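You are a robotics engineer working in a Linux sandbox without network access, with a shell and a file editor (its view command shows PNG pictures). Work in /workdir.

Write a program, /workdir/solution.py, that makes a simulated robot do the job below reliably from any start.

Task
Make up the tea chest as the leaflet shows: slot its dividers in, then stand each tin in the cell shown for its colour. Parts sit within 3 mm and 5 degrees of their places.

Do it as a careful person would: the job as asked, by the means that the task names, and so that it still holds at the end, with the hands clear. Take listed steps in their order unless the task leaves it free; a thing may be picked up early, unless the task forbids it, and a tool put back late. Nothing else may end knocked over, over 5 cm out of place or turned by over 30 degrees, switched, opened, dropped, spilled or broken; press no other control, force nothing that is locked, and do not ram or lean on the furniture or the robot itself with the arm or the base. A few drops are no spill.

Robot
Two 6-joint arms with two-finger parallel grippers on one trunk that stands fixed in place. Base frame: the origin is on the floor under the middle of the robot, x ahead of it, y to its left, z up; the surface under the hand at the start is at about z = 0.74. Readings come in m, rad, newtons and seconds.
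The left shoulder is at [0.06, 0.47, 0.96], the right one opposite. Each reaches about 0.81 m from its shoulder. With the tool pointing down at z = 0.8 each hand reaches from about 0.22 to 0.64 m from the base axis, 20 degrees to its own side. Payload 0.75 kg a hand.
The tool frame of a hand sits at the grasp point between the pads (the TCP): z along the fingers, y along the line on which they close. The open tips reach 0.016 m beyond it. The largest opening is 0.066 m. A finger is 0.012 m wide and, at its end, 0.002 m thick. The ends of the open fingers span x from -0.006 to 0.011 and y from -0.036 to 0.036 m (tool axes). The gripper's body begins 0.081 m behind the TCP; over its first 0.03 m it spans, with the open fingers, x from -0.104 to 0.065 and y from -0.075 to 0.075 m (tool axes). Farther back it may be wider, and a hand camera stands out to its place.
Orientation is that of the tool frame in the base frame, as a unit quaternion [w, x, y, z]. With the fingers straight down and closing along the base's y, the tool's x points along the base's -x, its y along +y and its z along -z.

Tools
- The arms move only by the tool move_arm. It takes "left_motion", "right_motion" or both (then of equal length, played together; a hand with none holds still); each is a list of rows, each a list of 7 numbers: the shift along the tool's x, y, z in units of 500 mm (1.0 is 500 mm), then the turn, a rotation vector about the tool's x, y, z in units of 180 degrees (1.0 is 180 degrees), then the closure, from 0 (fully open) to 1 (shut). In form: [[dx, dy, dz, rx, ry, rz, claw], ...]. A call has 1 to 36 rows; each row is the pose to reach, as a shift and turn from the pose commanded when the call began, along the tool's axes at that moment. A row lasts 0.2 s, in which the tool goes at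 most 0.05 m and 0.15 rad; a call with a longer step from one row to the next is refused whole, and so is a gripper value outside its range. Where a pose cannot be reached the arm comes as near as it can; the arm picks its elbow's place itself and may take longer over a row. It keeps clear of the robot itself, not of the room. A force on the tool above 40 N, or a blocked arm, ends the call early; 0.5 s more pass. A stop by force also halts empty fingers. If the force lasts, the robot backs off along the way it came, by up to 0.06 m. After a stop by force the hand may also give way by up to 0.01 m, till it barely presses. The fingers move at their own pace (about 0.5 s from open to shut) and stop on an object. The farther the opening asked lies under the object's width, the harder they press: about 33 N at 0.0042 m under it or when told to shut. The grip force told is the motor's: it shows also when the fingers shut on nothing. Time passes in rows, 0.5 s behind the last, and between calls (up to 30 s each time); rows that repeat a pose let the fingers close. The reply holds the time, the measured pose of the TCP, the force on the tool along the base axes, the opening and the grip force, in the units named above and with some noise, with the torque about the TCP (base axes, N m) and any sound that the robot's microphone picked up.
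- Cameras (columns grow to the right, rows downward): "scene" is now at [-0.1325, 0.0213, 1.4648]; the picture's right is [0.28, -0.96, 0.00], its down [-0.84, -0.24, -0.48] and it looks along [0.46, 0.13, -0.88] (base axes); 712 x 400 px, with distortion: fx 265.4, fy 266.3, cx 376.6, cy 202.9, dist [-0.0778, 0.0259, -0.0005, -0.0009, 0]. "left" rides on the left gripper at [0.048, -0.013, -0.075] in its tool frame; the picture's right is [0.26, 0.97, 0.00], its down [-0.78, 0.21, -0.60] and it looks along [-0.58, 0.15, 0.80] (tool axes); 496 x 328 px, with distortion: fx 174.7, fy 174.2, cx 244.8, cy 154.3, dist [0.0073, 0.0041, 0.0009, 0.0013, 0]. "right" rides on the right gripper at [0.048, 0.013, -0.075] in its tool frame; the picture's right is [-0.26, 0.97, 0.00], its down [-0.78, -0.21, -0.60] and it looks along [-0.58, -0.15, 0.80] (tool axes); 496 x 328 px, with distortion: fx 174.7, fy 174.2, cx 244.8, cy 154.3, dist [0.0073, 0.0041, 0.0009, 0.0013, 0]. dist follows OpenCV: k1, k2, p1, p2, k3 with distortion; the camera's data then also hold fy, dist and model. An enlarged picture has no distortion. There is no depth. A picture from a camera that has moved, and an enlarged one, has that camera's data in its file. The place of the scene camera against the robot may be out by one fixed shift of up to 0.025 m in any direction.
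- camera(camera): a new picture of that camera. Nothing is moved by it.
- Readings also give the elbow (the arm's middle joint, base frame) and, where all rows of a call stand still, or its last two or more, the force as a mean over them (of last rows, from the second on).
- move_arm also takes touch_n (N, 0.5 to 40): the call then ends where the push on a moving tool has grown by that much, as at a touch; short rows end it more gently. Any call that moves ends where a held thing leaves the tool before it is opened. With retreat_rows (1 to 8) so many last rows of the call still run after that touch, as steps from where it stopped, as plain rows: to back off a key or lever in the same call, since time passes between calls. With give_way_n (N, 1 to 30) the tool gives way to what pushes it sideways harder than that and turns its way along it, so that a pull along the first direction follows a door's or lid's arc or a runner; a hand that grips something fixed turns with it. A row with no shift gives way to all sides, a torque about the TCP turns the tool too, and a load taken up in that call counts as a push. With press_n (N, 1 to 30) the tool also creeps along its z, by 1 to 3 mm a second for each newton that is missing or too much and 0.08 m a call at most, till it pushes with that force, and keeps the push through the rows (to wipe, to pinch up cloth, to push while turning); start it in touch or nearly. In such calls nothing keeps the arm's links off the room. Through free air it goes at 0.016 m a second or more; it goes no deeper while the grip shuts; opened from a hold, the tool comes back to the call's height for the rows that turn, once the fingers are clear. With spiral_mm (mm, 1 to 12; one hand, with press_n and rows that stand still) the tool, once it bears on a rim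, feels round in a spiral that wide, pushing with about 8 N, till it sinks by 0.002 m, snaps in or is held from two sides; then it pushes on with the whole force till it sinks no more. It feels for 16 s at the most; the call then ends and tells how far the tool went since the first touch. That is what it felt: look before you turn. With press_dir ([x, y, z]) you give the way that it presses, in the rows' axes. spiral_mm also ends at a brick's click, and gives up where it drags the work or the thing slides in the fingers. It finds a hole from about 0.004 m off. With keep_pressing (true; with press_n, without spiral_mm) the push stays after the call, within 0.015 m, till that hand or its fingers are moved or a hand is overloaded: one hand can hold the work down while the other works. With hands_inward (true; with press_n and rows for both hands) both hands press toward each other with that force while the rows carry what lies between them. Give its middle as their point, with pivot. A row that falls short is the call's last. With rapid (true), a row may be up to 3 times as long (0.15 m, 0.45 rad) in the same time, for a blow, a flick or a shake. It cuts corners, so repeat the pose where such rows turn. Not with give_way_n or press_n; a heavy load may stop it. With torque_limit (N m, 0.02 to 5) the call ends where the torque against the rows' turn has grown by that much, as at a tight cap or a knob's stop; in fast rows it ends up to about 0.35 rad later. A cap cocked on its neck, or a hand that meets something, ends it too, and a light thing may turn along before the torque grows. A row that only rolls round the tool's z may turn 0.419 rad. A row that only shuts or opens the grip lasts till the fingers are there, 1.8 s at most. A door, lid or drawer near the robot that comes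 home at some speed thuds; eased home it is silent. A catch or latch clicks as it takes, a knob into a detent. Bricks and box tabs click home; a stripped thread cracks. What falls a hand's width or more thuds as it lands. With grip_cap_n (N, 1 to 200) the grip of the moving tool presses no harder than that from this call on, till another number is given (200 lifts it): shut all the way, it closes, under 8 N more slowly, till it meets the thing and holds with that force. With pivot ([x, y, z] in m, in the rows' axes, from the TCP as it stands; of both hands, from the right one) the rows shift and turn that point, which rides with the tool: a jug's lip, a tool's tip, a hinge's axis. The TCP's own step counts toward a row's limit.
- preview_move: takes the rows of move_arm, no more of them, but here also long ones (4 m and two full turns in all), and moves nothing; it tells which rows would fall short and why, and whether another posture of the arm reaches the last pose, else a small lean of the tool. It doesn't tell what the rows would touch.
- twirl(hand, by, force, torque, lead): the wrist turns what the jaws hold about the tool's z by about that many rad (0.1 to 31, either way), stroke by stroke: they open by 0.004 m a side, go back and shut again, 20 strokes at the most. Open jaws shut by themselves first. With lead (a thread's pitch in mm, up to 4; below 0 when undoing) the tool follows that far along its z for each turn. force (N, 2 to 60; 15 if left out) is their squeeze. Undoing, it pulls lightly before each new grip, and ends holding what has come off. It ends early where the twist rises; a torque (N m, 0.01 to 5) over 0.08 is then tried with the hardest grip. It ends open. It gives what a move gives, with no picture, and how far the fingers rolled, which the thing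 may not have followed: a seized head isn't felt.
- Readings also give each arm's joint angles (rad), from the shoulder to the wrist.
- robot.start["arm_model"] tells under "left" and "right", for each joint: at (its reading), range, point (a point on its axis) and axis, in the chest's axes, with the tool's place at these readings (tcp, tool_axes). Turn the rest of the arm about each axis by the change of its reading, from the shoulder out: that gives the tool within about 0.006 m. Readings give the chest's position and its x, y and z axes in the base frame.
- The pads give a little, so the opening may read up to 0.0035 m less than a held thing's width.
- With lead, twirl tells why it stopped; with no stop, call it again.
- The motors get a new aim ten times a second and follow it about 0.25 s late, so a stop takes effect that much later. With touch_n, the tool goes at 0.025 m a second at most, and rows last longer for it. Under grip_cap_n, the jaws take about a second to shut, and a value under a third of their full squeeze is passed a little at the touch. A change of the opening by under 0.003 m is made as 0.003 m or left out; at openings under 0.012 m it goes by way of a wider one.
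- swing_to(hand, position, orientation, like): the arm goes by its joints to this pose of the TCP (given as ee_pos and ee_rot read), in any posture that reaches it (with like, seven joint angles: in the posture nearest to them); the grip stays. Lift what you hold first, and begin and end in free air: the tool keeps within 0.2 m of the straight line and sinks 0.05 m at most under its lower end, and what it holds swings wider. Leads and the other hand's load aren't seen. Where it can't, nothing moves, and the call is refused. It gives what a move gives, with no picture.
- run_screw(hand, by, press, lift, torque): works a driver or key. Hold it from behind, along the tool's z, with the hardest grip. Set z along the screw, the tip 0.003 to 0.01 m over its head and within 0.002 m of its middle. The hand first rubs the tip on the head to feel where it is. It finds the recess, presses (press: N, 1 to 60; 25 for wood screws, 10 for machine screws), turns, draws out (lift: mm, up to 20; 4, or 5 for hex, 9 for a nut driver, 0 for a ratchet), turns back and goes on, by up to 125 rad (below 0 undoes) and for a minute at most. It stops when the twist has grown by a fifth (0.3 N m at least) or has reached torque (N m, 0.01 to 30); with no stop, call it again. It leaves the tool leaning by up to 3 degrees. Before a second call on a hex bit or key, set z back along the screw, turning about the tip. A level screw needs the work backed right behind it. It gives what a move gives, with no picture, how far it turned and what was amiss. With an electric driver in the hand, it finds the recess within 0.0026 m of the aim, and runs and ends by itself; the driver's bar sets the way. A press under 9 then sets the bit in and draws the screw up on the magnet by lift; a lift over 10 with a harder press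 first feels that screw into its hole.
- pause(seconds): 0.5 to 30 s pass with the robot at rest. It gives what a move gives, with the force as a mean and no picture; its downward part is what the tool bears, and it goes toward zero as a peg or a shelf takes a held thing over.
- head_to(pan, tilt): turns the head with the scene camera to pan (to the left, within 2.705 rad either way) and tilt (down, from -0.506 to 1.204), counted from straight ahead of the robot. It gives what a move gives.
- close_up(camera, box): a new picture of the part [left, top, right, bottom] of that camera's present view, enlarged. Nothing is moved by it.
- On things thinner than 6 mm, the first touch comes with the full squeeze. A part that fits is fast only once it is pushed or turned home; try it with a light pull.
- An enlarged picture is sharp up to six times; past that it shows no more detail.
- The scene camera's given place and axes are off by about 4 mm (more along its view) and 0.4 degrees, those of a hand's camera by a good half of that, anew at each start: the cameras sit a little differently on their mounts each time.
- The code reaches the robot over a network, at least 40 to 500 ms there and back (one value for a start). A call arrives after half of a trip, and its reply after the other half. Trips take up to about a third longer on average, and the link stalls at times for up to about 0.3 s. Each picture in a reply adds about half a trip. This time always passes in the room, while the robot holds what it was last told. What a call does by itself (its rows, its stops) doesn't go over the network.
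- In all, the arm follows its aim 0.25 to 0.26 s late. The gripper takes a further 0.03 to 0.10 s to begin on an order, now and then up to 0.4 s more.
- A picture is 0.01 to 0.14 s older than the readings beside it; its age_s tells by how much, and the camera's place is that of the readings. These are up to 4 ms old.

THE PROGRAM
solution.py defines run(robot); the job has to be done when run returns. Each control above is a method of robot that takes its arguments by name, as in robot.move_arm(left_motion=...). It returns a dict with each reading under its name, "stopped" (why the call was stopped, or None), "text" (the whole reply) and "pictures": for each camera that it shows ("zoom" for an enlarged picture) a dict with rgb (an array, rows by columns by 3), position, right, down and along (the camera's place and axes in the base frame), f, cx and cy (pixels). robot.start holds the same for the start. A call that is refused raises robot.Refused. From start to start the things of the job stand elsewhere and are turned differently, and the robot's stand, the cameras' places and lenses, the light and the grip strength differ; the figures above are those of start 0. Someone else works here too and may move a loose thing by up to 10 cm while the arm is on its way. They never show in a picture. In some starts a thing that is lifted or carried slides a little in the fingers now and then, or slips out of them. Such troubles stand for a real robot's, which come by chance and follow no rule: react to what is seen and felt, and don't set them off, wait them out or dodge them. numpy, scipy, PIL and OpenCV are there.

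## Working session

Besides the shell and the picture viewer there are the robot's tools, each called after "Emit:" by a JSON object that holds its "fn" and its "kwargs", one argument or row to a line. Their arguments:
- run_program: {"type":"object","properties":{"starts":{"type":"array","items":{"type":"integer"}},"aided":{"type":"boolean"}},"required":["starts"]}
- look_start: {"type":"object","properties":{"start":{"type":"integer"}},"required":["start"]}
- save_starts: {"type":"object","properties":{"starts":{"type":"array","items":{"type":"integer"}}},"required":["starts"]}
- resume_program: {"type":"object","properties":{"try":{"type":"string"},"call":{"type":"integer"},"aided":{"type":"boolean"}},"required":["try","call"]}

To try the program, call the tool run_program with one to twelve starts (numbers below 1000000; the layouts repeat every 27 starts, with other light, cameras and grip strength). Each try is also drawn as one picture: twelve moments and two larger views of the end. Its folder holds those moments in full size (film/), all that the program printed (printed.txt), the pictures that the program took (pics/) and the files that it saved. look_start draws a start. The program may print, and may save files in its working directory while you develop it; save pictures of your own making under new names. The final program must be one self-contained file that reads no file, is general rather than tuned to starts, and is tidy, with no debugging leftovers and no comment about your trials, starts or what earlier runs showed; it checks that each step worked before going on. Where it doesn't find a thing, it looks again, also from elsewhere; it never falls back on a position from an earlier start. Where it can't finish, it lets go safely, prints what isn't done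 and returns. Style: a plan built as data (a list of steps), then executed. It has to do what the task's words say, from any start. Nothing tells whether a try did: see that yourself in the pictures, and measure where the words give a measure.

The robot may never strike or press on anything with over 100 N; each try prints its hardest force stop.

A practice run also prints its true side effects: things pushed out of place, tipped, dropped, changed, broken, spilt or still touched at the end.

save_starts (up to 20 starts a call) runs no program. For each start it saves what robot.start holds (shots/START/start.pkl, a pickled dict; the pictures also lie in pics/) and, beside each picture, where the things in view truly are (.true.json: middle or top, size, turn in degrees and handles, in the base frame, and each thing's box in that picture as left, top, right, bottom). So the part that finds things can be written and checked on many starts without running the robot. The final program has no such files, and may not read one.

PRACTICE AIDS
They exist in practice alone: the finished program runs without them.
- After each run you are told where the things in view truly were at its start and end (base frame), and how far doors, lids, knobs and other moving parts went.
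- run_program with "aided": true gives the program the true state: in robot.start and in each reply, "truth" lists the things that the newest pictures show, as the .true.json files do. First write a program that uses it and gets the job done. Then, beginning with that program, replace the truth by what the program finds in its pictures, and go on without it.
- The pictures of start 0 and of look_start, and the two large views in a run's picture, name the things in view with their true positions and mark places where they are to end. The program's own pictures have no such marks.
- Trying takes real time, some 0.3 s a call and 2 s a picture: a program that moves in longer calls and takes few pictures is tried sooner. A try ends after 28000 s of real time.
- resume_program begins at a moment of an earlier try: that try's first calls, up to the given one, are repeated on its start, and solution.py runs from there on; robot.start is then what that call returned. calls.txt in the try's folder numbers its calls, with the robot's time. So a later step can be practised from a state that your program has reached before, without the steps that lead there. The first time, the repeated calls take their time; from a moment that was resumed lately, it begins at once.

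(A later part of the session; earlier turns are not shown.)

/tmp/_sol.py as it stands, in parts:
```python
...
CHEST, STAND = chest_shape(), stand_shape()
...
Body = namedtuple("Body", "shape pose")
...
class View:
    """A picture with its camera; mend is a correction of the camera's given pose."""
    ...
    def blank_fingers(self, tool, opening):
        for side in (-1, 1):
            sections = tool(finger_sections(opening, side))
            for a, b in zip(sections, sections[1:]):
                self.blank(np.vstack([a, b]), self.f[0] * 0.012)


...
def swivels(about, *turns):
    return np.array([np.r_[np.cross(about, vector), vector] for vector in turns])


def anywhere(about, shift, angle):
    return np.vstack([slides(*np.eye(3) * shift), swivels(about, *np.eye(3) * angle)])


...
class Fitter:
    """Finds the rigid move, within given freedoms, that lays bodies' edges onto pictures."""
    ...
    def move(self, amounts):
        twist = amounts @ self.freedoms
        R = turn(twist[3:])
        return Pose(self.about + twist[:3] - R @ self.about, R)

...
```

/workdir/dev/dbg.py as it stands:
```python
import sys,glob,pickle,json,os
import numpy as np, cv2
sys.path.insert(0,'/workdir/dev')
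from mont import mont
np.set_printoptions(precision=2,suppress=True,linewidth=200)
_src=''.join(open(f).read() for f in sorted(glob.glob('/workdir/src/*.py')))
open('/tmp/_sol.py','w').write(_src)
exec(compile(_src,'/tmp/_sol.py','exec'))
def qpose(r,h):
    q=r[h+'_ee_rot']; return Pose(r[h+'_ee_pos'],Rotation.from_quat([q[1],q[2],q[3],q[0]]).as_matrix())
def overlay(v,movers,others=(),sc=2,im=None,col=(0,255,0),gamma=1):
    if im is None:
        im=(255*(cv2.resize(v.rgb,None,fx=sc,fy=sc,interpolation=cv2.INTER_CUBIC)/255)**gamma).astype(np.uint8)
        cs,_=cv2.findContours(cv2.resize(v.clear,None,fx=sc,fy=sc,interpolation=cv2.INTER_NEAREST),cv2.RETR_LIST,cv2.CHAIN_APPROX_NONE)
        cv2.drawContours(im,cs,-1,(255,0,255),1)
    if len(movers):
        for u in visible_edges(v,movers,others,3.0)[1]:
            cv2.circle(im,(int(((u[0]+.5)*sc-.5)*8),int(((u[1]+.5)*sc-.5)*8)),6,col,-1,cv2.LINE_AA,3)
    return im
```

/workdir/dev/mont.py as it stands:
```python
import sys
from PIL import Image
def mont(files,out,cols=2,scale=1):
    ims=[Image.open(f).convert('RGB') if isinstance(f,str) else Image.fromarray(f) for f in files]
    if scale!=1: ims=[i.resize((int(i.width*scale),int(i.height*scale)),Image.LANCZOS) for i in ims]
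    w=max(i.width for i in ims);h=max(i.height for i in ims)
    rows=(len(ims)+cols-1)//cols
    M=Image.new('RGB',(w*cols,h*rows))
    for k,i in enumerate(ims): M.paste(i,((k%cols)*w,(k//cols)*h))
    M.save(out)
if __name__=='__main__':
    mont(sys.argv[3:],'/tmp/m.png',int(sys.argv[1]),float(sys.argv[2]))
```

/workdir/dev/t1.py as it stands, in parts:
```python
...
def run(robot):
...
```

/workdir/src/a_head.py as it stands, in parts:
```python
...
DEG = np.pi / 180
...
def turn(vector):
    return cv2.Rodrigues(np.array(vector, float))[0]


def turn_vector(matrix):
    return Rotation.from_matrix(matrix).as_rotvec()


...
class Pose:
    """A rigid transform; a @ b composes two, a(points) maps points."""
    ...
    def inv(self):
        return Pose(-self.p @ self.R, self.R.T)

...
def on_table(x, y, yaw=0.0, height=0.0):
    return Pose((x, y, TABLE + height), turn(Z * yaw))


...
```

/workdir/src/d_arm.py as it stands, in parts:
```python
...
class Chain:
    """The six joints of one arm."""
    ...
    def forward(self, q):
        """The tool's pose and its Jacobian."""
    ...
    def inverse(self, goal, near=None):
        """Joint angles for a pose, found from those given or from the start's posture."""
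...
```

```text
truly, at the start (base frame, m): bamboo tea chest middle [0.338, 0.09, 0.763], turned 80.0 degrees; long divider middle [0.505, 0.427, 0.766], turned -86.0 degrees; short divider middle [0.398, 0.419, 0.766], turned -86.0 degrees; short divider middle [0.434, 0.422, 0.766], turned -86.0 degrees; short divider middle [0.47, 0.425, 0.766], turned -86.0 degrees; green tea tin middle [0.481, 0.103, 0.773], turned -115.0 degrees; yellow tea tin middle [0.403, -0.371, 0.773], turned 23.0 degrees; red tea tin middle [0.511, -0.109, 0.773], turned -9.0 degrees; cream tea tin middle [0.319, -0.157, 0.773], turned 112.0 degrees; blue tea tin middle [0.504, 0.02, 0.773], turned 94.0 degrees; black tea tin middle [0.427, -0.152, 0.773], turned 51.0 degrees; orange tea tin middle [0.286, -0.347, 0.773], turned -151.0 degrees; purple tea tin middle [0.549, -0.183, 0.773], turned 12.0 degrees; divider stand middle [0.452, 0.423, 0.749], turned -86.0 degrees; leaflet middle [0.726, 0.159, 0.873], turned -89.0 degrees
truly, at the end (base frame, m): bamboo tea chest middle [0.338, 0.09, 0.763], turned 80.0 degrees; long divider middle [0.505, 0.427, 0.766], turned -86.0 degrees; short divider middle [0.398, 0.419, 0.766], turned -86.0 degrees; short divider middle [0.434, 0.422, 0.766], turned -86.0 degrees; short divider middle [0.47, 0.425, 0.766], turned -86.0 degrees; green tea tin middle [0.481, 0.103, 0.773], turned -115.0 degrees; yellow tea tin middle [0.403, -0.371, 0.773], turned 23.0 degrees; red tea tin middle [0.511, -0.109, 0.773], turned -9.0 degrees; cream tea tin middle [0.319, -0.157, 0.773], turned 112.0 degrees; blue tea tin middle [0.504, 0.02, 0.773], turned 94.0 degrees; black tea tin middle [0.427, -0.152, 0.773], turned 51.0 degrees; orange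 tea tin middle [0.286, -0.347, 0.773], turned -151.0 degrees; purple tea tin middle [0.549, -0.183, 0.773], turned 12.0 degrees; black roller middle [0.31, -0.76, 0.752], turned -90.0 degrees; divider stand middle [0.452, 0.423, 0.749], turned -86.0 degrees; rusty roller middle [0.41, -0.77, 0.752], turned -90.0 degrees
time_s: 2.5
left_ee_pos: [0.3328, 0.1182, 0.9986]
left_ee_rot: [-0.007, 0.002, 1.0, 0.01]
left_wrist_force: [-1.8, 2.2, 0.0]
left_torque: [-0.03, -0.04, 0.02]
left_opening: 0.066
left_finger_force: 0.0
left_joint angles: [0.911, 0.323, 0.0, 1.34, 0.0, 1.504, 0.908]
left_elbow: [0.1531, 0.35, 1.226]
right_ee_pos: [0.2516, -0.5492, 1.0777]
right_ee_rot: [-0.006, -0.003, 1.0, 0.004]
right_wrist_force: [3.7, -0.2, 2.5]
right_torque: [0.04, 0.04, -0.07]
right_opening: 0.066
right_finger_force: 0.0
right_joint angles: [-0.394, -0.49, 0.0, 1.979, 0.002, 1.669, -0.4]
right_elbow: [-0.022, -0.436, 1.253]
chest position: [0.0001, 0.0, 0.96]
chest axes: [[1.0, 0.0, 0.0], [0.0, 1.0, 0.0], [0.0, 0.0, 1.0]]
head pan, tilt: [0.195, 0.963]
right lead [ -3.9 -12.6   1.   -2.7  -2.6   1.8]
right lead [ -4.7 -13.1   0.6  -2.   -3.6   1.1]
time_s: 6.2
left_ee_pos: [0.2521, 0.5498, 1.0769]
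left_ee_rot: [-0.005, 0.001, 1.0, -0.002]
left_wrist_force: [1.9, 0.9, 1.9]
left_torque: [0.08, -0.06, 0.04]
left_opening: 0.066
left_finger_force: 0.0
left_joint angles: [-0.393, -0.49, 0.0, 1.981, -0.002, 1.663, -0.394]
left_elbow: [-0.0218, 0.4362, 1.253]
right_ee_pos: [0.2511, -0.5491, 1.0772]
right_ee_rot: [-0.007, -0.003, 1.0, 0.004]
right_wrist_force: [2.6, -0.9, 1.8]
right_torque: [0.05, 0.02, -0.03]
right_opening: 0.066
right_finger_force: 0.1
right_joint angles: [-0.394, -0.49, 0.0, 1.981, 0.002, 1.669, -0.4]
right_elbow: [-0.022, -0.436, 1.253]
chest position: [0.0001, 0.0, 0.96]
chest axes: [[1.0, 0.0001, 0.0], [-0.0001, 1.0, 0.0], [0.0, 0.0, 1.0]]
head pan, tilt: [0.195, 0.963]
left lead [ -4.9 -12.5  -1.7   0.1   3.4  -2.9]
left lead [ -4.1 -10.2  -3.3   0.2   2.7  -2.1]

start 4: the program ran to its end; ended at 11 s after 8 calls; force stops 0; side effects: none; picture: runs/010_start4/film.png
truly, at the start (base frame, m): bamboo tea chest middle [0.37, 0.0, 0.763], turned 0.0 degrees; long divider middle [0.386, 0.327, 0.766], turned -90.0 degrees; short divider middle [0.278, 0.327, 0.766], turned -90.0 degrees; short divider middle [0.314, 0.327, 0.766], turned -90.0 degrees; short divider middle [0.35, 0.327, 0.766], turned -90.0 degrees; green tea tin middle [0.359, 0.123, 0.773], turned 51.0 degrees; yellow tea tin middle [0.628, -0.209, 0.773], turned -147.0 degrees; red tea tin middle [0.564, 0.033, 0.773], turned -38.0 degrees; cream tea tin middle [0.301, -0.184, 0.773], turned 30.0 degrees; blue tea tin middle [0.625, -0.11, 0.773], turned 95.0 degrees; black tea tin middle [0.455, 0.173, 0.773], turned -114.0 degrees; orange tea tin middle [0.455, -0.154, 0.773], turned 20.0 degrees; purple tea tin middle [0.232, -0.361, 0.773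], turned -43.0 degrees; divider stand middle [0.332, 0.327, 0.749], turned -90.0 degrees
truly, at the end (base frame, m): bamboo tea chest middle [0.37, 0.0, 0.763], turned 0.0 degrees; long divider middle [0.386, 0.327, 0.766], turned -90.0 degrees; short divider middle [0.278, 0.327, 0.766], turned -90.0 degrees; short divider middle [0.314, 0.327, 0.766], turned -90.0 degrees; short divider middle [0.35, 0.327, 0.766], turned -90.0 degrees; green tea tin middle [0.359, 0.123, 0.773], turned 51.0 degrees; yellow tea tin middle [0.628, -0.209, 0.773], turned -147.0 degrees; red tea tin middle [0.564, 0.033, 0.773], turned -38.0 degrees; cream tea tin middle [0.301, -0.184, 0.773], turned 30.0 degrees; blue tea tin middle [0.625, -0.11, 0.773], turned 95.0 degrees; black tea tin middle [0.455, 0.173, 0.773], turned -114.0 degrees; orange tea tin middle [0.455, -0.154, 0.773], turned 20.0 degrees; purple tea tin middle [0.232, -0.361, 0.773], turned -43.0 degrees; divider stand middle [0.332, 0.327, 0.749], turned -90.0 degrees; black roller middle [0.26, -0.81, 0.752], turned -90.0 degrees; rusty roller middle [0.36, -0.82, 0.752], turned -90.0 degrees
time_s: 1.8
left_ee_pos: [0.283, 0.0641, 1.0819]
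left_ee_rot: [-0.004, 0.002, 1.0, 0.011]
left_wrist_force: [-0.3, 0.2, -0.3]
left_torque: [-0.09, 0.01, -0.02]
left_opening: 0.0659
left_finger_force: 0.0
left_joint angles: [1.07, 0.417, 0.0, 0.913, -0.002, 1.834, 1.065]
left_elbow: [0.145, 0.3159, 1.21]
right_ee_pos: [0.252, -0.5496, 1.0769]
right_ee_rot: [-0.005, -0.001, 1.0, 0.002]
right_wrist_force: [3.0, -0.6, 2.0]
right_torque: [0.0, -0.05, -0.08]
right_opening: 0.0659
right_finger_force: 0.1
right_joint angles: [-0.393, -0.492, 0.0, 1.983, -0.002, 1.663, -0.396]
right_elbow: [-0.022, -0.4361, 1.253]
chest position: [0.0, 0.0001, 0.9602]
chest axes: [[1.0, -0.0001, 0.0], [0.0001, 1.0, 0.0], [0.0, 0.0, 1.0]]
head pan, tilt: [-0.099, 0.986]
right lead [ -5.6 -11.9  -2.1   0.1   3.3  -3.6]
right lead [ -5.6 -10.1  -3.8   0.9   1.2  -3.5]
time_s: 6.0
left_ee_pos: [0.2511, 0.5491, 1.0774]
left_ee_rot: [-0.007, 0.002, 1.0, -0.002]
left_wrist_force: [3.8, 0.2, 2.4]
left_torque: [-0.06, 0.06, 0.06]
left_opening: 0.0659
left_finger_force: 0.0
left_joint angles: [-0.391, -0.492, 0.0, 1.981, -0.002, 1.669, -0.394]
left_elbow: [-0.0218, 0.4359, 1.253]
right_ee_pos: [0.2509, -0.5493, 1.0767]
right_ee_rot: [-0.006, -0.001, 1.0, 0.002]
right_wrist_force: [2.6, 0.6, 1.0]
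right_torque: [-0.03, -0.09, -0.05]
right_opening: 0.0659
right_finger_force: 0.1
right_joint angles: [-0.393, -0.494, 0.0, 1.984, -0.002, 1.665, -0.396]
right_elbow: [-0.023, -0.436, 1.2519]
chest position: [0.0, 0.0001, 0.9602]
chest axes: [[1.0, 0.0, 0.0], [0.0, 1.0, 0.0], [0.0, 0.0, 1.0]]
head pan, tilt: [-0.099, 0.986]
left lead [ -7.7 -11.1  -1.1   1.7  -2.3  -3.5]
left lead [ -7.5 -10.7  -2.    1.7  -1.8  -3.4]

start 5: the program ran to its end; ended at 9 s after 8 calls; force stops 0; side effects: none; picture: runs/010_start5/film.png
truly, at the start (base frame, m): bamboo tea chest middle [0.409, 0.089, 0.763], turned 11.0 degrees; long divider middle [0.349, 0.32, 0.766], turned -85.0 degrees; short divider middle [0.241, 0.311, 0.766], turned -85.0 degrees; short divider middle [0.277, 0.314, 0.766], turned -85.0 degrees; short divider middle [0.313, 0.317, 0.766], turned -85.0 degrees; green tea tin middle [0.215, 0.048, 0.773], turned 3.0 degrees; yellow tea tin middle [0.496, -0.151, 0.773], turned 73.0 degrees; red tea tin middle [0.25, -0.177, 0.773], turned 21.0 degrees; cream tea tin middle [0.349, -0.079, 0.773], turned 60.0 degrees; blue tea tin middle [0.349, -0.268, 0.773], turned 37.0 degrees; black tea tin middle [0.483, -0.077, 0.773], turned 71.0 degrees; orange tea tin middle [0.327, -0.45, 0.773], turned -59.0 degrees; purple tea tin middle [0.473, -0.325, 0.773], turned 8.0 degrees; divider stand middle [0.295, 0.315, 0.749], turned -85.0 degrees; leaflet middle [0.679, -0.028, 0.873], turned -97.0 degrees
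truly, at the end (base frame, m): bamboo tea chest middle [0.409, 0.089, 0.763], turned 11.0 degrees; long divider middle [0.349, 0.32, 0.766], turned -85.0 degrees; short divider middle [0.241, 0.311, 0.766], turned -85.0 degrees; short divider middle [0.277, 0.314, 0.766], turned -85.0 degrees; short divider middle [0.313, 0.317, 0.766], turned -85.0 degrees; green tea tin middle [0.215, 0.048, 0.773], turned 3.0 degrees; yellow tea tin middle [0.496, -0.151, 0.773], turned 73.0 degrees; red tea tin middle [0.25, -0.177, 0.773], turned 21.0 degrees; cream tea tin middle [0.349, -0.079, 0.773], turned 60.0 degrees; blue tea tin middle [0.349, -0.268, 0.773], turned 37.0 degrees; black tea tin middle [0.483, -0.077, 0.773], turned 71.0 degrees; orange tea tin middle [0.327, -0.45, 0.773], turned -59.0 degrees; purple tea tin middle [0.473, -0.325, 0.773], turned 8.0 degrees; divider stand middle [0.295, 0.315, 0.749], turned -85.0 degrees
time_s: 2.0
left_ee_pos: [0.3371, 0.105, 0.9848]
left_ee_rot: [-0.006, 0.001, 1.0, 0.009]
left_wrist_force: [1.1, -1.1, 0.7]
left_torque: [0.06, -0.01, 0.02]
left_opening: 0.0661
left_finger_force: 0.1
left_joint angles: [0.922, 0.372, 0.0, 1.311, 0.0, 1.482, 0.918]
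left_elbow: [0.1589, 0.339, 1.2179]
right_ee_pos: [0.2521, -0.549, 1.0774]
right_ee_rot: [-0.004, 0.0, 1.0, 0.002]
right_wrist_force: [3.4, -0.3, 2.1]
right_torque: [0.0, -0.04, -0.07]
right_opening: 0.0661
right_finger_force: 0.0
right_joint angles: [-0.389, -0.492, 0.0, 1.981, 0.0, 1.663, -0.391]
right_elbow: [-0.0229, -0.4359, 1.2521]
chest position: [0.0001, 0.0003, 0.96]
chest axes: [[1.0, -0.0001, 0.0], [0.0001, 1.0, 0.0], [0.0, 0.0, 1.0]]
head pan, tilt: [-0.199, 0.862]
right lead [ -7.7 -10.4  -1.5  -0.7   3.   -7.8]
right lead [ -6.5 -10.   -2.1  -0.6   3.2  -6.5]
time_s: 5.4
left_ee_pos: [0.252, 0.5497, 1.0768]
left_ee_rot: [-0.004, 0.0, 1.0, -0.002]
left_wrist_force: [4.4, 0.1, 2.3]
left_torque: [0.04, -0.06, 0.07]
left_opening: 0.0661
left_finger_force: 0.0
left_joint angles: [-0.393, -0.492, 0.0, 1.983, 0.0, 1.662, -0.394]
left_elbow: [-0.0222, 0.436, 1.253]
right_ee_pos: [0.2517, -0.5492, 1.0771]
right_ee_rot: [-0.005, 0.0, 1.0, 0.002]
right_wrist_force: [2.5, 0.3, 1.7]
right_torque: [-0.04, -0.05, -0.03]
right_opening: 0.0661
right_finger_force: 0.0
right_joint angles: [-0.393, -0.492, 0.0, 1.983, -0.002, 1.663, -0.393]
right_elbow: [-0.0229, -0.4359, 1.2521]
chest position: [0.0001, 0.0003, 0.96]
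chest axes: [[1.0, 0.0001, 0.0], [-0.0001, 1.0, 0.0], [0.0, 0.0, 1.0]]
head pan, tilt: [-0.199, 0.862]
left lead [ -4.5 -10.8  -3.2  -0.6   5.1  -4.5]
left lead [-2.6 -8.5 -4.2 -0.6  3.7 -0.6]

start 6: the program ran to its end; ended at 10 s after 8 calls; force stops 0; side effects: none; picture: runs/010_start6/film.png
truly, at the start (base frame, m): bamboo tea chest middle [0.484, 0.04, 0.763], turned 69.0 degrees; long divider middle [0.384, 0.304, 0.766], turned -67.0 degrees; short divider middle [0.284, 0.262, 0.766], turned -67.0 degrees; short divider middle [0.317, 0.276, 0.766], turned -67.0 degrees; short divider middle [0.35, 0.29, 0.766], turned -67.0 degrees; green tea tin middle [0.316, 0.105, 0.773], turned -107.0 degrees; yellow tea tin middle [0.344, -0.147, 0.773], turned -171.0 degrees; red tea tin middle [0.426, -0.219, 0.773], turned 174.0 degrees; cream tea tin middle [0.434, -0.298, 0.773], turned -157.0 degrees; blue tea tin middle [0.574, -0.214, 0.773], turned -101.0 degrees; black tea tin middle [0.329, -0.04, 0.773], turned -154.0 degrees; orange tea tin middle [0.46, -0.472, 0.773], turned 72.0 degrees; purple tea tin middle [0.54, -0.3, 0.773], turned -163.0 degrees; divider stand middle [0.334, 0.283, 0.749], turned -67.0 degrees
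truly, at the end (base frame, m): bamboo tea chest middle [0.484, 0.04, 0.763], turned 69.0 degrees; long divider middle [0.384, 0.304, 0.766], turned -67.0 degrees; short divider middle [0.284, 0.262, 0.766], turned -67.0 degrees; short divider middle [0.317, 0.276, 0.766], turned -67.0 degrees; short divider middle [0.35, 0.29, 0.766], turned -67.0 degrees; green tea tin middle [0.316, 0.105, 0.773], turned -107.0 degrees; yellow tea tin middle [0.344, -0.147, 0.773], turned -171.0 degrees; red tea tin middle [0.426, -0.219, 0.773], turned 174.0 degrees; cream tea tin middle [0.434, -0.298, 0.773], turned -157.0 degrees; blue tea tin middle [0.574, -0.214, 0.773], turned -101.0 degrees; black tea tin middle [0.329, -0.04, 0.773], turned -154.0 degrees; orange tea tin middle [0.46, -0.472, 0.773], turned 72.0 degrees; purple tea tin middle [0.54, -0.3, 0.773], turned -163.0 degrees; divider stand middle [0.334, 0.283, 0.749], turned -67.0 degrees
time_s: 2.1
left_ee_pos: [0.2799, 0.0759, 1.0629]
left_ee_rot: [-0.005, 0.003, 1.0, 0.01]
left_wrist_force: [1.0, -1.9, 0.3]
left_torque: [0.05, 0.05, 0.02]
left_opening: 0.066
left_finger_force: 0.1
left_joint angles: [1.061, 0.349, 0.0, 1.084, 0.0, 1.73, 1.056]
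left_elbow: [0.1371, 0.332, 1.222]
right_ee_pos: [0.2514, -0.55, 1.0768]
right_ee_rot: [-0.005, 0.0, 1.0, 0.002]
right_wrist_force: [3.4, -0.1, 1.7]
right_torque: [-0.03, -0.11, -0.08]
right_opening: 0.066
right_finger_force: 0.1
right_joint angles: [-0.394, -0.492, 0.0, 1.983, 0.0, 1.663, -0.396]
right_elbow: [-0.023, -0.4361, 1.252]
chest position: [0.0001, -0.0002, 0.96]
chest axes: [[1.0, 0.0, 0.0], [0.0, 1.0, 0.0], [0.0, 0.0, 1.0]]
head pan, tilt: [0.178, 1.11]
right lead [ -2.8 -10.5  -3.4   0.2   3.2  -2.8]
right lead [-1.6 -9.4 -4.5  0.2  3.2  0.4]
time_s: 6.0
left_ee_pos: [0.2515, 0.5487, 1.0777]
left_ee_rot: [-0.008, 0.001, 1.0, -0.003]
left_wrist_force: [3.9, 0.1, 2.3]
left_torque: [-0.06, 0.04, 0.06]
left_opening: 0.066
left_finger_force: 0.0
left_joint angles: [-0.389, -0.49, 0.0, 1.977, -0.002, 1.67, -0.391]
left_elbow: [-0.0221, 0.4361, 1.253]
right_ee_pos: [0.2507, -0.55, 1.0765]
right_ee_rot: [-0.005, -0.001, 1.0, 0.002]
right_wrist_force: [2.6, -1.0, 0.4]
right_torque: [-0.01, -0.07, -0.09]
right_opening: 0.066
right_finger_force: 0.1
right_joint angles: [-0.398, -0.494, 0.0, 1.984, 0.0, 1.663, -0.4]
right_elbow: [-0.023, -0.4351, 1.2521]
chest position: [0.0001, -0.0002, 0.96]
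chest axes: [[1.0, 0.0, 0.0], [0.0, 1.0, 0.0], [0.0, 0.0, 1.0]]
head pan, tilt: [0.178, 1.11]
left lead [ -9.1 -13.6   1.7   0.5  -5.2  -7.1]
left lead [ -9.2 -12.8   0.5   0.5  -4.7  -7.1]

start 7: the program ran to its end; ended at 8 s after 8 calls; force stops 0; side effects: none; picture: runs/010_start7/film.png
truly, at the start (base frame, m): bamboo tea chest middle [0.444, 0.002, 0.763], turned 96.0 degrees; long divider middle [0.489, 0.286, 0.766], turned -94.0 degrees; short divider middle [0.381, 0.292, 0.766], turned -94.0 degrees; short divider middle [0.417, 0.29, 0.766], turned -94.0 degrees; short divider middle [0.453, 0.288, 0.766], turned -94.0 degrees; green tea tin middle [0.491, -0.473, 0.773], turned -96.0 degrees; yellow tea tin middle [0.424, -0.228, 0.773], turned -92.0 degrees; red tea tin middle [0.308, -0.2, 0.773], turned 70.0 degrees; cream tea tin middle [0.346, -0.367, 0.773], turned 57.0 degrees; blue tea tin middle [0.303, 0.086, 0.773], turned 70.0 degrees; black tea tin middle [0.578, -0.005, 0.773], turned -39.0 degrees; orange tea tin middle [0.511, -0.227, 0.773], turned -26.0 degrees; purple tea tin middle [0.526, -0.323, 0.773], turned -34.0 degrees; divider stand middle [0.435, 0.289, 0.749], turned -94.0 degrees; leaflet middle [0.746, 0.107, 0.873], turned -91.0 degrees
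truly, at the end (base frame, m): bamboo tea chest middle [0.444, 0.002, 0.763], turned 96.0 degrees; long divider middle [0.489, 0.286, 0.766], turned -94.0 degrees; short divider middle [0.381, 0.292, 0.766], turned -94.0 degrees; short divider middle [0.417, 0.29, 0.766], turned -94.0 degrees; short divider middle [0.453, 0.288, 0.766], turned -94.0 degrees; green tea tin middle [0.491, -0.473, 0.773], turned -96.0 degrees; yellow tea tin middle [0.424, -0.228, 0.773], turned -92.0 degrees; red tea tin middle [0.308, -0.2, 0.773], turned 70.0 degrees; cream tea tin middle [0.346, -0.367, 0.773], turned 57.0 degrees; blue tea tin middle [0.303, 0.086, 0.773], turned 70.0 degrees; black tea tin middle [0.578, -0.005, 0.773], turned -39.0 degrees; orange tea tin middle [0.511, -0.227, 0.773], turned -26.0 degrees; purple tea tin middle [0.526, -0.323, 0.773], turned -34.0 degrees
time_s: 2.0
left_ee_pos: [0.3344, 0.1142, 0.9967]
left_ee_rot: [-0.006, 0.002, 1.0, 0.008]
left_wrist_force: [0.0, -0.3, -0.1]
left_torque: [0.03, -0.04, 0.01]
left_opening: 0.0661
left_finger_force: 0.1
left_joint angles: [0.915, 0.335, 0.0, 1.328, 0.0, 1.499, 0.909]
left_elbow: [0.154, 0.3471, 1.2241]
right_ee_pos: [0.252, -0.5496, 1.0775]
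right_ee_rot: [-0.003, -0.002, 1.0, 0.001]
right_wrist_force: [3.5, -0.7, 2.0]
right_torque: [-0.03, -0.05, -0.06]
right_opening: 0.0661
right_finger_force: 0.1
right_joint angles: [-0.393, -0.494, 0.0, 1.981, -0.002, 1.66, -0.396]
right_elbow: [-0.0229, -0.436, 1.2521]
chest position: [0.0, 0.0001, 0.9601]
chest axes: [[1.0, -0.0001, 0.0], [0.0001, 1.0, 0.0], [0.0, 0.0, 1.0]]
head pan, tilt: [-0.178, 1.077]
right lead [-5.9 -9.1 -2.1  0.5  4.8 -1.9]
right lead [-6.6 -9.2 -2.7  1.2  3.7 -2.5]
time_s: 5.3
left_ee_pos: [0.2517, 0.5498, 1.077]
left_ee_rot: [-0.005, 0.001, 1.0, -0.003]
left_wrist_force: [3.8, 0.9, 2.0]
left_torque: [0.04, -0.06, 0.04]
left_opening: 0.0661
left_finger_force: 0.1
left_joint angles: [-0.394, -0.49, 0.0, 1.981, 0.0, 1.663, -0.396]
left_elbow: [-0.022, 0.4361, 1.2531]
right_ee_pos: [0.2515, -0.5494, 1.077]
right_ee_rot: [-0.004, -0.002, 1.0, 0.001]
right_wrist_force: [2.9, 0.0, 1.8]
right_torque: [-0.03, -0.05, -0.02]
right_opening: 0.0661
right_finger_force: 0.1
right_joint angles: [-0.393, -0.496, 0.0, 1.984, -0.002, 1.662, -0.396]
right_elbow: [-0.0229, -0.436, 1.2521]
chest position: [0.0, 0.0001, 0.9601]
chest axes: [[1.0, 0.0001, 0.0], [-0.0001, 1.0, 0.0], [0.0, 0.0, 1.0]]
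head pan, tilt: [-0.178, 1.077]
left lead [ -2.5 -11.8  -1.9  -1.7   2.1  -0.6]
left lead [ -3.  -12.7  -1.6  -0.9   0.9  -1.1]

start 8: the program ran to its end; ended at 10 s after 8 calls; force stops 0; side effects: none; picture: runs/010_start8/film.png
truly, at the start (base frame, m): bamboo tea chest middle [0.335, 0.028, 0.763], turned 50.0 degrees; long divider middle [0.48, 0.28, 0.766], turned -101.0 degrees; short divider middle [0.374, 0.3, 0.766], turned -101.0 degrees; short divider middle [0.409, 0.293, 0.766], turned -101.0 degrees; short divider middle [0.444, 0.287, 0.766], turned -101.0 degrees; green tea tin middle [0.536, -0.109, 0.773], turned 111.0 degrees; yellow tea tin middle [0.225, -0.329, 0.773], turned -145.0 degrees; red tea tin middle [0.563, -0.274, 0.773], turned 175.0 degrees; cream tea tin middle [0.355, -0.282, 0.773], turned -61.0 degrees; blue tea tin middle [0.55, 0.092, 0.773], turned 116.0 degrees; black tea tin middle [0.523, -0.436, 0.773], turned -145.0 degrees; orange tea tin middle [0.309, -0.166, 0.773], turned 127.0 degrees; purple tea tin middle [0.453, -0.356, 0.773], turned -15.0 degrees; divider stand middle [0.427, 0.29, 0.749], turned -101.0 degrees; leaflet middle [0.736, 0.015, 0.873], turned -89.0 degrees
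truly, at the end (base frame, m): bamboo tea chest middle [0.335, 0.028, 0.763], turned 50.0 degrees; long divider middle [0.48, 0.28, 0.766], turned -101.0 degrees; short divider middle [0.374, 0.3, 0.766], turned -101.0 degrees; short divider middle [0.409, 0.293, 0.766], turned -101.0 degrees; short divider middle [0.444, 0.287, 0.766], turned -101.0 degrees; green tea tin middle [0.536, -0.109, 0.773], turned 111.0 degrees; yellow tea tin middle [0.225, -0.329, 0.773], turned -145.0 degrees; red tea tin middle [0.563, -0.274, 0.773], turned 175.0 degrees; cream tea tin middle [0.355, -0.282, 0.773], turned -61.0 degrees; blue tea tin middle [0.55, 0.092, 0.773], turned 116.0 degrees; black tea tin middle [0.523, -0.436, 0.773], turned -145.0 degrees; orange tea tin middle [0.309, -0.166, 0.773], turned 127.0 degrees; purple tea tin middle [0.453, -0.356, 0.773], turned -15.0 degrees
time_s: 2.1
left_ee_pos: [0.3413, 0.0901, 1.0107]
left_ee_rot: [-0.007, 0.003, 1.0, 0.01]
left_wrist_force: [-0.5, 1.1, -1.2]
left_torque: [0.02, -0.05, 0.02]
left_opening: 0.0659
left_finger_force: 0.1
left_joint angles: [0.934, 0.422, 0.0, 1.143, 0.0, 1.599, 0.929]
left_elbow: [0.166, 0.3273, 1.209]
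right_ee_pos: [0.2519, -0.5493, 1.0771]
right_ee_rot: [-0.005, 0.001, 1.0, 0.002]
right_wrist_force: [4.5, -0.9, 1.9]
right_torque: [0.02, -0.08, -0.07]
right_opening: 0.0659
right_finger_force: 0.0
right_joint angles: [-0.391, -0.492, 0.0, 1.981, -0.002, 1.663, -0.389]
right_elbow: [-0.0221, -0.4361, 1.2531]
chest position: [0.0002, -0.0, 0.96]
chest axes: [[1.0, -0.0001, 0.0], [0.0001, 1.0, 0.0], [0.0, 0.0, 1.0]]
head pan, tilt: [-0.187, 1.054]
right lead [ -6.8 -11.3  -1.9   0.1   2.4  -8.8]
right lead [ -4.8 -11.4  -2.1   0.9   0.9  -6.7]
time_s: 5.8
left_ee_pos: [0.2522, 0.5493, 1.0772]
left_ee_rot: [-0.005, 0.001, 1.0, -0.003]
left_wrist_force: [2.6, 0.0, 2.1]
left_torque: [0.01, -0.05, 0.1]
left_opening: 0.0659
left_finger_force: 0.2
left_joint angles: [-0.393, -0.49, 0.0, 1.981, 0.002, 1.663, -0.394]
left_elbow: [-0.022, 0.4361, 1.2529]
right_ee_pos: [0.2512, -0.5495, 1.0768]
right_ee_rot: [-0.006, 0.001, 1.0, 0.002]
right_wrist_force: [3.9, 0.5, 2.5]
right_torque: [-0.04, -0.03, -0.05]
right_opening: 0.0659
right_finger_force: 0.1
right_joint angles: [-0.393, -0.492, 0.0, 1.983, -0.002, 1.665, -0.393]
right_elbow: [-0.0221, -0.4361, 1.2531]
chest position: [0.0002, -0.0, 0.96]
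chest axes: [[1.0, 0.0001, 0.0], [-0.0001, 1.0, 0.0], [0.0, 0.0, 1.0]]
head pan, tilt: [-0.187, 1.054]
left lead [ -5.6 -12.7  -0.5  -1.7   1.7  -3.7]
left lead [ -5.6 -11.9  -2.1  -1.7   2.5  -3.8]

start 9: the program ran to its end; ended at 8 s after 8 calls; force stops 0; side effects: none; picture: runs/010_start9/film.png
truly, at the start (base frame, m): bamboo tea chest middle [0.311, 0.138, 0.763], turned -68.0 degrees; long divider middle [0.327, 0.405, 0.766], turned -66.0 degrees; short divider middle [0.229, 0.36, 0.766], turned -66.0 degrees; short divider middle [0.262, 0.375, 0.766], turned -66.0 degrees; short divider middle [0.294, 0.39, 0.766], turned -66.0 degrees; green tea tin middle [0.461, -0.334, 0.773], turned -53.0 degrees; yellow tea tin middle [0.519, -0.179, 0.773], turned 177.0 degrees; red tea tin middle [0.414, -0.06, 0.773], turned 70.0 degrees; cream tea tin middle [0.269, -0.067, 0.773], turned 18.0 degrees; blue tea tin middle [0.588, -0.088, 0.773], turned -136.0 degrees; black tea tin middle [0.222, -0.23, 0.773], turned -98.0 degrees; orange tea tin middle [0.278, -0.162, 0.773], turned 5.0 degrees; purple tea tin middle [0.388, -0.163, 0.773], turned 144.0 degrees; divider stand middle [0.278, 0.383, 0.749], turned -66.0 degrees; leaflet middle [0.696, 0.198, 0.873], turned -107.0 degrees
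truly, at the end (base frame, m): bamboo tea chest middle [0.311, 0.138, 0.763], turned -68.0 degrees; long divider middle [0.327, 0.405, 0.766], turned -66.0 degrees; short divider middle [0.229, 0.36, 0.766], turned -66.0 degrees; short divider middle [0.262, 0.375, 0.766], turned -66.0 degrees; short divider middle [0.294, 0.39, 0.766], turned -66.0 degrees; green tea tin middle [0.461, -0.334, 0.773], turned -53.0 degrees; yellow tea tin middle [0.519, -0.179, 0.773], turned 177.0 degrees; red tea tin middle [0.414, -0.06, 0.773], turned 70.0 degrees; cream tea tin middle [0.269, -0.067, 0.773], turned 18.0 degrees; blue tea tin middle [0.588, -0.088, 0.773], turned -136.0 degrees; black tea tin middle [0.222, -0.23, 0.773], turned -98.0 degrees; orange tea tin middle [0.278, -0.162, 0.773], turned 5.0 degrees; purple tea tin middle [0.388, -0.163, 0.773], turned 144.0 degrees; divider stand middle [0.278, 0.383, 0.749], turned -66.0 degrees; black roller middle [0.26, -0.76, 0.752], turned -90.0 degrees; rusty roller middle [0.36, -0.77, 0.752], turned -90.0 degrees
time_s: 2.2
left_ee_pos: [0.346, 0.2349, 1.0697]
left_ee_rot: [-0.008, 0.001, 1.0, 0.006]
left_wrist_force: [-0.4, -1.0, -0.1]
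left_torque: [0.0, -0.07, 0.0]
left_opening: 0.0661
left_finger_force: 0.1
left_joint angles: [0.688, 0.051, 0.0, 1.478, 0.002, 1.634, 0.684]
left_elbow: [0.1179, 0.4231, 1.2569]
right_ee_pos: [0.2521, -0.5505, 1.0773]
right_ee_rot: [-0.005, -0.001, 1.0, 0.002]
right_wrist_force: [3.5, -0.4, 2.3]
right_torque: [-0.06, -0.04, -0.06]
right_opening: 0.0661
right_finger_force: 0.0
right_joint angles: [-0.394, -0.49, 0.0, 1.979, -0.002, 1.663, -0.398]
right_elbow: [-0.0218, -0.4361, 1.2528]
chest position: [-0.0, 0.0001, 0.96]
chest axes: [[1.0, -0.0001, 0.0], [0.0001, 1.0, 0.0], [0.0, 0.0, 1.0]]
head pan, tilt: [0.354, 0.904]
right lead [ -1.9 -13.5   0.3   0.2   2.4   0.1]
right lead [ -2.7 -13.9  -0.1   0.9   1.4  -0.6]
time_s: 5.2
left_ee_pos: [0.252, 0.5493, 1.0775]
left_ee_rot: [-0.005, 0.001, 1.0, -0.003]
left_wrist_force: [3.7, 0.1, 2.9]
left_torque: [0.03, -0.07, 0.07]
left_opening: 0.0661
left_finger_force: 0.1
left_joint angles: [-0.393, -0.49, 0.0, 1.981, 0.0, 1.665, -0.394]
left_elbow: [-0.0219, 0.436, 1.253]
right_ee_pos: [0.2517, -0.5504, 1.0768]
right_ee_rot: [-0.006, -0.001, 1.0, 0.002]
right_wrist_force: [2.7, -0.3, 2.8]
right_torque: [0.0, -0.03, -0.07]
right_opening: 0.0661
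right_finger_force: 0.0
right_joint angles: [-0.394, -0.49, 0.0, 1.981, -0.002, 1.663, -0.398]
right_elbow: [-0.0218, -0.4361, 1.2528]
chest position: [-0.0, 0.0001, 0.96]
chest axes: [[1.0, 0.0, 0.0], [0.0, 1.0, 0.0], [0.0, 0.0, 1.0]]
head pan, tilt: [0.354, 0.904]
left lead [ -5.2 -12.2   0.1  -1.7   0.6  -3.4]
left lead [ -6.  -12.6  -0.3  -0.9  -0.5  -4.1]

start 10: the program ran to its end; ended at 8 s after 8 calls; force stops 0; side effects: none; picture: runs/010_start10/film.png
truly, at the start (base frame, m): bamboo tea chest middle [0.391, 0.101, 0.763], turned -101.0 degrees; long divider middle [0.458, 0.363, 0.766], turned -111.0 degrees; short divider middle [0.357, 0.401, 0.766], turned -111.0 degrees; short divider middle [0.39, 0.389, 0.766], turned -111.0 degrees; short divider middle [0.424, 0.376, 0.766], turned -111.0 degrees; green tea tin middle [0.603, -0.099, 0.773], turned 171.0 degrees; yellow tea tin middle [0.263, -0.183, 0.773], turned -76.0 degrees; red tea tin middle [0.426, -0.137, 0.773], turned -38.0 degrees; cream tea tin middle [0.246, 0.039, 0.773], turned 152.0 degrees; blue tea tin middle [0.523, 0.032, 0.773], turned 45.0 degrees; black tea tin middle [0.472, -0.269, 0.773], turned -15.0 degrees; orange tea tin middle [0.346, -0.153, 0.773], turned 32.0 degrees; purple tea tin middle [0.336, -0.311, 0.773], turned 57.0 degrees; divider stand middle [0.407, 0.382, 0.749], turned -111.0 degrees
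truly, at the end (base frame, m): bamboo tea chest middle [0.391, 0.101, 0.763], turned -101.0 degrees; long divider middle [0.458, 0.363, 0.766], turned -111.0 degrees; short divider middle [0.357, 0.401, 0.766], turned -111.0 degrees; short divider middle [0.39, 0.389, 0.766], turned -111.0 degrees; short divider middle [0.424, 0.376, 0.766], turned -111.0 degrees; green tea tin middle [0.603, -0.099, 0.773], turned 171.0 degrees; yellow tea tin middle [0.263, -0.183, 0.773], turned -76.0 degrees; red tea tin middle [0.426, -0.137, 0.773], turned -38.0 degrees; cream tea tin middle [0.246, 0.039, 0.773], turned 152.0 degrees; blue tea tin middle [0.523, 0.032, 0.773], turned 45.0 degrees; black tea tin middle [0.472, -0.269, 0.773], turned -15.0 degrees; orange tea tin middle [0.346, -0.153, 0.773], turned 32.0 degrees; purple tea tin middle [0.336, -0.311, 0.773], turned 57.0 degrees; black roller middle [0.26, -0.76, 0.752], turned -90.0 degrees; divider stand middle [0.407, 0.382, 0.749], turned -111.0 degrees; rusty roller middle [0.36, -0.77, 0.752], turned -90.0 degrees
time_s: 2.3
left_ee_pos: [0.3108, 0.1693, 1.0828]
left_ee_rot: [-0.007, 0.002, 1.0, 0.007]
left_wrist_force: [0.4, -1.9, 1.9]
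left_torque: [0.06, 0.01, 0.0]
left_opening: 0.0661
left_finger_force: 0.1
left_joint angles: [0.876, 0.129, 0.0, 1.333, 0.002, 1.7, 0.873]
left_elbow: [0.123, 0.3949, 1.2499]
right_ee_pos: [0.2516, -0.5503, 1.077]
right_ee_rot: [-0.006, 0.0, 1.0, 0.002]
right_wrist_force: [3.6, -1.4, 2.6]
right_torque: [-0.11, -0.05, -0.09]
right_opening: 0.0661
right_finger_force: 0.0
right_joint angles: [-0.396, -0.49, 0.0, 1.981, -0.002, 1.663, -0.396]
right_elbow: [-0.022, -0.4359, 1.253]
chest position: [0.0, 0.0001, 0.96]
chest axes: [[1.0, -0.0001, 0.0], [0.0001, 1.0, 0.0], [0.0, 0.0, 1.0]]
head pan, tilt: [-0.148, 0.998]
right lead [ -2.6 -12.8  -1.2   0.9   1.4  -2.5]
right lead [ -2.6 -12.   -3.1   0.9   2.5  -2.5]
time_s: 5.5
left_ee_pos: [0.2514, 0.5494, 1.0774]
left_ee_rot: [-0.008, 0.0, 1.0, -0.002]
left_wrist_force: [4.5, 0.1, 2.4]
left_torque: [-0.06, 0.06, 0.11]
left_opening: 0.0661
left_finger_force: 0.1
left_joint angles: [-0.391, -0.489, 0.0, 1.979, -0.003, 1.669, -0.393]
left_elbow: [-0.0221, 0.4359, 1.2531]
right_ee_pos: [0.2514, -0.5503, 1.0765]
right_ee_rot: [-0.007, 0.0, 1.0, 0.002]
right_wrist_force: [2.7, -0.8, 2.2]
right_torque: [0.0, -0.06, -0.05]
right_opening: 0.0661
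right_finger_force: 0.2
right_joint angles: [-0.396, -0.49, 0.0, 1.983, -0.002, 1.663, -0.396]
right_elbow: [-0.022, -0.4359, 1.253]
chest position: [0.0, 0.0001, 0.96]
chest axes: [[1.0, 0.0, 0.0], [0.0, 1.0, 0.0], [0.0, 0.0, 1.0]]
head pan, tilt: [-0.148, 0.998]
left lead [ -7.6 -13.6   0.7   2.4  -3.4  -7.4]
left lead [ -7.4 -13.3  -0.2   2.4  -2.8  -7.2]

start 11: the program ran to its end; ended at 8 s after 8 calls; force stops 0; side effects: none; picture: runs/010_start11/film.png
truly, at the start (base frame, m): bamboo tea chest middle [0.427, -0.034, 0.763], turned -84.0 degrees; long divider middle [0.564, 0.344, 0.766], turned -57.0 degrees; short divider middle [0.473, 0.285, 0.766], turned -57.0 degrees; short divider middle [0.504, 0.305, 0.766], turned -57.0 degrees; short divider middle [0.534, 0.324, 0.766], turned -57.0 degrees; green tea tin middle [0.601, -0.185, 0.773], turned -18.0 degrees; yellow tea tin middle [0.603, -0.059, 0.773], turned -71.0 degrees; red tea tin middle [0.562, -0.282, 0.773], turned -140.0 degrees; cream tea tin middle [0.308, -0.303, 0.773], turned 125.0 degrees; blue tea tin middle [0.573, 0.09, 0.773], turned 53.0 degrees; black tea tin middle [0.429, -0.293, 0.773], turned 32.0 degrees; orange tea tin middle [0.357, -0.198, 0.773], turned -81.0 degrees; purple tea tin middle [0.399, -0.462, 0.773], turned 116.0 degrees
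truly, at the end (base frame, m): bamboo tea chest middle [0.427, -0.034, 0.763], turned -84.0 degrees; long divider middle [0.564, 0.344, 0.766], turned -57.0 degrees; short divider middle [0.473, 0.285, 0.766], turned -57.0 degrees; short divider middle [0.504, 0.305, 0.766], turned -57.0 degrees; short divider middle [0.534, 0.324, 0.766], turned -57.0 degrees; green tea tin middle [0.601, -0.185, 0.773], turned -18.0 degrees; yellow tea tin middle [0.603, -0.059, 0.773], turned -71.0 degrees; red tea tin middle [0.562, -0.282, 0.773], turned -140.0 degrees; cream tea tin middle [0.308, -0.303, 0.773], turned 125.0 degrees; blue tea tin middle [0.573, 0.09, 0.773], turned 53.0 degrees; black tea tin middle [0.429, -0.293, 0.773], turned 32.0 degrees; orange tea tin middle [0.357, -0.198, 0.773], turned -81.0 degrees; purple tea tin middle [0.399, -0.462, 0.773], turned 116.0 degrees
time_s: 2.2
left_ee_pos: [0.2736, 0.0959, 1.0784]
left_ee_rot: [-0.005, 0.001, 1.0, 0.009]
left_wrist_force: [-0.4, 0.3, -0.7]
left_torque: [0.05, 0.02, -0.01]
left_opening: 0.0659
left_finger_force: 0.0
left_joint angles: [1.052, 0.274, 0.0, 1.145, 0.0, 1.744, 1.049]
left_elbow: [0.129, 0.3501, 1.2332]
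right_ee_pos: [0.2517, -0.5501, 1.0774]
right_ee_rot: [-0.004, -0.001, 1.0, 0.002]
right_wrist_force: [3.8, -0.9, 2.5]
right_torque: [-0.04, -0.01, -0.1]
right_opening: 0.0659
right_finger_force: 0.0
right_joint angles: [-0.394, -0.492, 0.0, 1.981, 0.0, 1.663, -0.396]
right_elbow: [-0.022, -0.4359, 1.253]
chest position: [0.0001, -0.0002, 0.96]
chest axes: [[1.0, 0.0, 0.0], [0.0, 1.0, 0.0], [0.0, 0.0, 1.0]]
head pan, tilt: [-0.204, 0.93]
right lead [ -2.2 -10.5  -1.4  -0.6   3.   -0.2]
right lead [-1.6 -9.5 -2.8 -0.6  3.4  0.3]
time_s: 5.6
left_ee_pos: [0.2509, 0.5498, 1.0775]
left_ee_rot: [-0.006, 0.001, 1.0, -0.001]
left_wrist_force: [4.0, 0.6, 3.3]
left_torque: [0.03, 0.09, 0.06]
left_opening: 0.0659
left_finger_force: 0.1
left_joint angles: [-0.394, -0.494, 0.0, 1.983, -0.003, 1.665, -0.396]
left_elbow: [-0.0231, 0.4358, 1.2519]
right_ee_pos: [0.2511, -0.5497, 1.0769]
right_ee_rot: [-0.005, -0.001, 1.0, 0.002]
right_wrist_force: [3.4, -0.2, 1.7]
right_torque: [-0.08, -0.03, -0.02]
right_opening: 0.0659
right_finger_force: 0.0
right_joint angles: [-0.396, -0.494, 0.0, 1.983, 0.0, 1.663, -0.398]
right_elbow: [-0.023, -0.435, 1.252]
chest position: [0.0001, -0.0002, 0.96]
chest axes: [[1.0, 0.0, 0.0], [0.0, 1.0, 0.0], [0.0, 0.0, 1.0]]
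head pan, tilt: [-0.204, 0.93]
left lead [-5.2 -9.6 -1.7  2.8 -0.5 -3. ]
left lead [-3.6 -9.3 -2.9  0.9 -0.3 -1.5]
```

```bash
cd /workdir
python - <<'E'
import sys; sys.path.insert(0,'dev')
from dbg import *
for run in('008_start15','006_start2'):
  log=pickle.load(open(f'runs/{run}/log.pkl','rb'))
  ms=[]
  for n,k,r in log:
    if 'left_ee_pos' in r: last=r
    if 'left' in r.get('pictures',{}):
        p=r['pictures']['left']; m=qpose(last,'left').inv()@View(p).given; ms.append(np.r_[m.p,turn_vector(m.R)]*1000)
  print(np.mean(ms,0),np.std(ms,0)); print(ms[0])
print({k:(np.array(v).tolist() if k!='rgb' else 0) for k,v in p.items()})
E
python dev/mont.py 2 1 runs/010_start{0,1,2,3,5,9}/pics/*07_zoom.png; ls runs/010_start0/pics
```

```text
[  48.16  -12.42  -74.9  -543.74 -418.98 1265.08] [0.41 0.43 0.21 0.89 0.91 0.96]
[  47.83  -11.74  -74.92 -544.68 -420.81 1265.42]
[  47.47  -13.11  -74.84 -543.08 -418.19 1263.58] [0.51 0.57 0.15 1.36 1.2  0.9 ]
[  47.38  -13.44  -74.95 -541.62 -418.42 1262.7 ]
{'position': [0.4079, 0.1447, 0.9399], 'right': [-0.2614, 0.9652, -0.0093], 'down': [0.7673, 0.2136, 0.6046], 'along': [0.5855, 0.1509, -0.7965], 'f': 174.7, 'cx': 244.8, 'cy': 154.3, 'fy': 174.2, 'dist': [0.0073, 0.0041, 0.0009, 0.0013, 0.0], 'model': 'radial', 'age_s': 0.05, 'rgb': 0}
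000_left.json
000_left.png
000_right.json
000_right.png
000_scene.json
000_scene.png
007_scene.json
007_scene.png
008_zoom.json
008_zoom.png
009_zoom.json
009_zoom.pngTraceback (most recent call last):
  File "/workdir/dev/mont.py", line 12, in <module>
    mont(sys.argv[3:],'/tmp/m.png',int(sys.argv[1]),float(sys.argv[2]))
    ~~~~^^^^^^^^^^^^^^^^^^^^^^^^^^^^^^^^^^^^^^^^^^^^^^^^^^^^^^^^^^^^^^^
  File "/workdir/dev/mont.py", line 4, in mont
    ims=[Image.open(f).convert('RGB') if isinstance(f,str) else Image.fromarray(f) for f in files]
         ~~~~~~~~~~^^^
    fp = builtins.open(filename, "rb")
FileNotFoundError: [Errno 2] No such file or directory: 'runs/010_start0/pics/*07_zoom.png'
```

```bash
cd /workdir && cat > /tmp/ba.py <<'E'
import sys; sys.path.insert(0,'dev')
from dbg import *
from scipy.optimize import least_squares
M=Pose((.04779,-.01268,-.07483),turn([-0.54377, -0.41822, 1.26341]))
for run in('008_start15','008_start16'):
  log=pickle.load(open(f'runs/{run}/log.pkl','rb'))
  ch=Chain(log[0][2]['arm_model']['left'],Pose((0,0,.96)))
  T=[t for t in log[0][2]['truth'] if 'chest' in t['name']][0]
  C=on_table(*T['centre'][:2],T['yaw']*DEG)
  data=[]
  for n,k,r in log[1:]:
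    if 'left_ee_pos' in r:
        last=r
        if r['left_opening']<.05: break
    if 'left' in r.get('pictures',{}):
        v=View(r['pictures']['left']); tool=v.given@M.inv(); v.blank_fingers(tool,.066)
        f=Fitter([v],[Body(CHEST,C)],np.vstack([anywhere(C.p,.008,2*DEG),swivels(tool.p,Z*4*DEG)])).run()
        if f.score>.55: data.append((ch.inverse(qpose(last,'left')),ch.inverse(tool),np.array(last['left_joint angles'])[[0,1,3,4,5,6]],v.given.inv()@f.move@C))
  print(run,len(data))
  for which in(0,1,2):
    def res(x):
        c=on_table(*x[12:15]);m=Pose(M.p+x[6:9],turn(x[9:12])@M.R);o=[]
        for d in data:
            s=ch.forward(d[which]+x[:6])[0]@m@d[3]; o+=[(s.p-c.p)/.0003,turn_vector(s.R@c.R.T)/.002]
        return np.r_[np.concatenate(o),x[:6]/[.01,.01,.01,.03,.03,.1],x[6:9]/.003,x[9:12]/.005]
    r=least_squares(res,np.r_[np.zeros(12),C.p[:2],C.yaw],x_scale=.01)
    print(which,r.x[:12]*1000,r.fun[:-12].reshape(-1,6).std(0)*[.3,.3,.3,2,2,2])
E
python /tmp/ba.py; python dev/mont.py 2 1 runs/010_start{0,2,5,9}/pics/*08_zoom.png runs/010_start{0,2,5,9}/pics/*09_zoom.png
```

```text
008_start15 20
0 [ -0.     6.84  -8.17  -4.75 -18.84 124.18   1.71   1.81  -0.92   0.09   0.99  -0.61] [0.32 0.3  0.28 4.99 5.93 4.32]
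1 [ -0.     6.09  -6.75  -4.39 -19.51 124.07   1.75   1.79  -0.96   0.17   1.1   -0.61] [0.26 0.31 0.23 4.91 6.   4.3 ]
2 [ -0.     6.99  -7.1   -4.27 -20.12 123.05   1.69   1.75  -1.31  -0.44   0.94  -0.6 ] [0.48 0.53 0.36 4.87 5.77 4.01]
008_start16 20
0 [  0.     1.7   -6.55   1.74 -19.36   0.14   2.32  -1.67  -7.09  -0.99   0.34   0.14] [0.19 0.2  0.4  1.66 2.97 1.82]
1 [  0.     3.78 -10.19   2.91 -18.57   0.05   2.4   -1.67  -6.96  -0.79   0.51   0.14] [0.16 0.18 0.23 1.66 2.92 1.14]
2 [  0.     5.96 -12.61   1.19 -17.74  -2.15   2.4   -1.53  -7.51  -0.62   0.59   0.12] [0.43 0.37 0.46 2.12 3.11 1.57]
```

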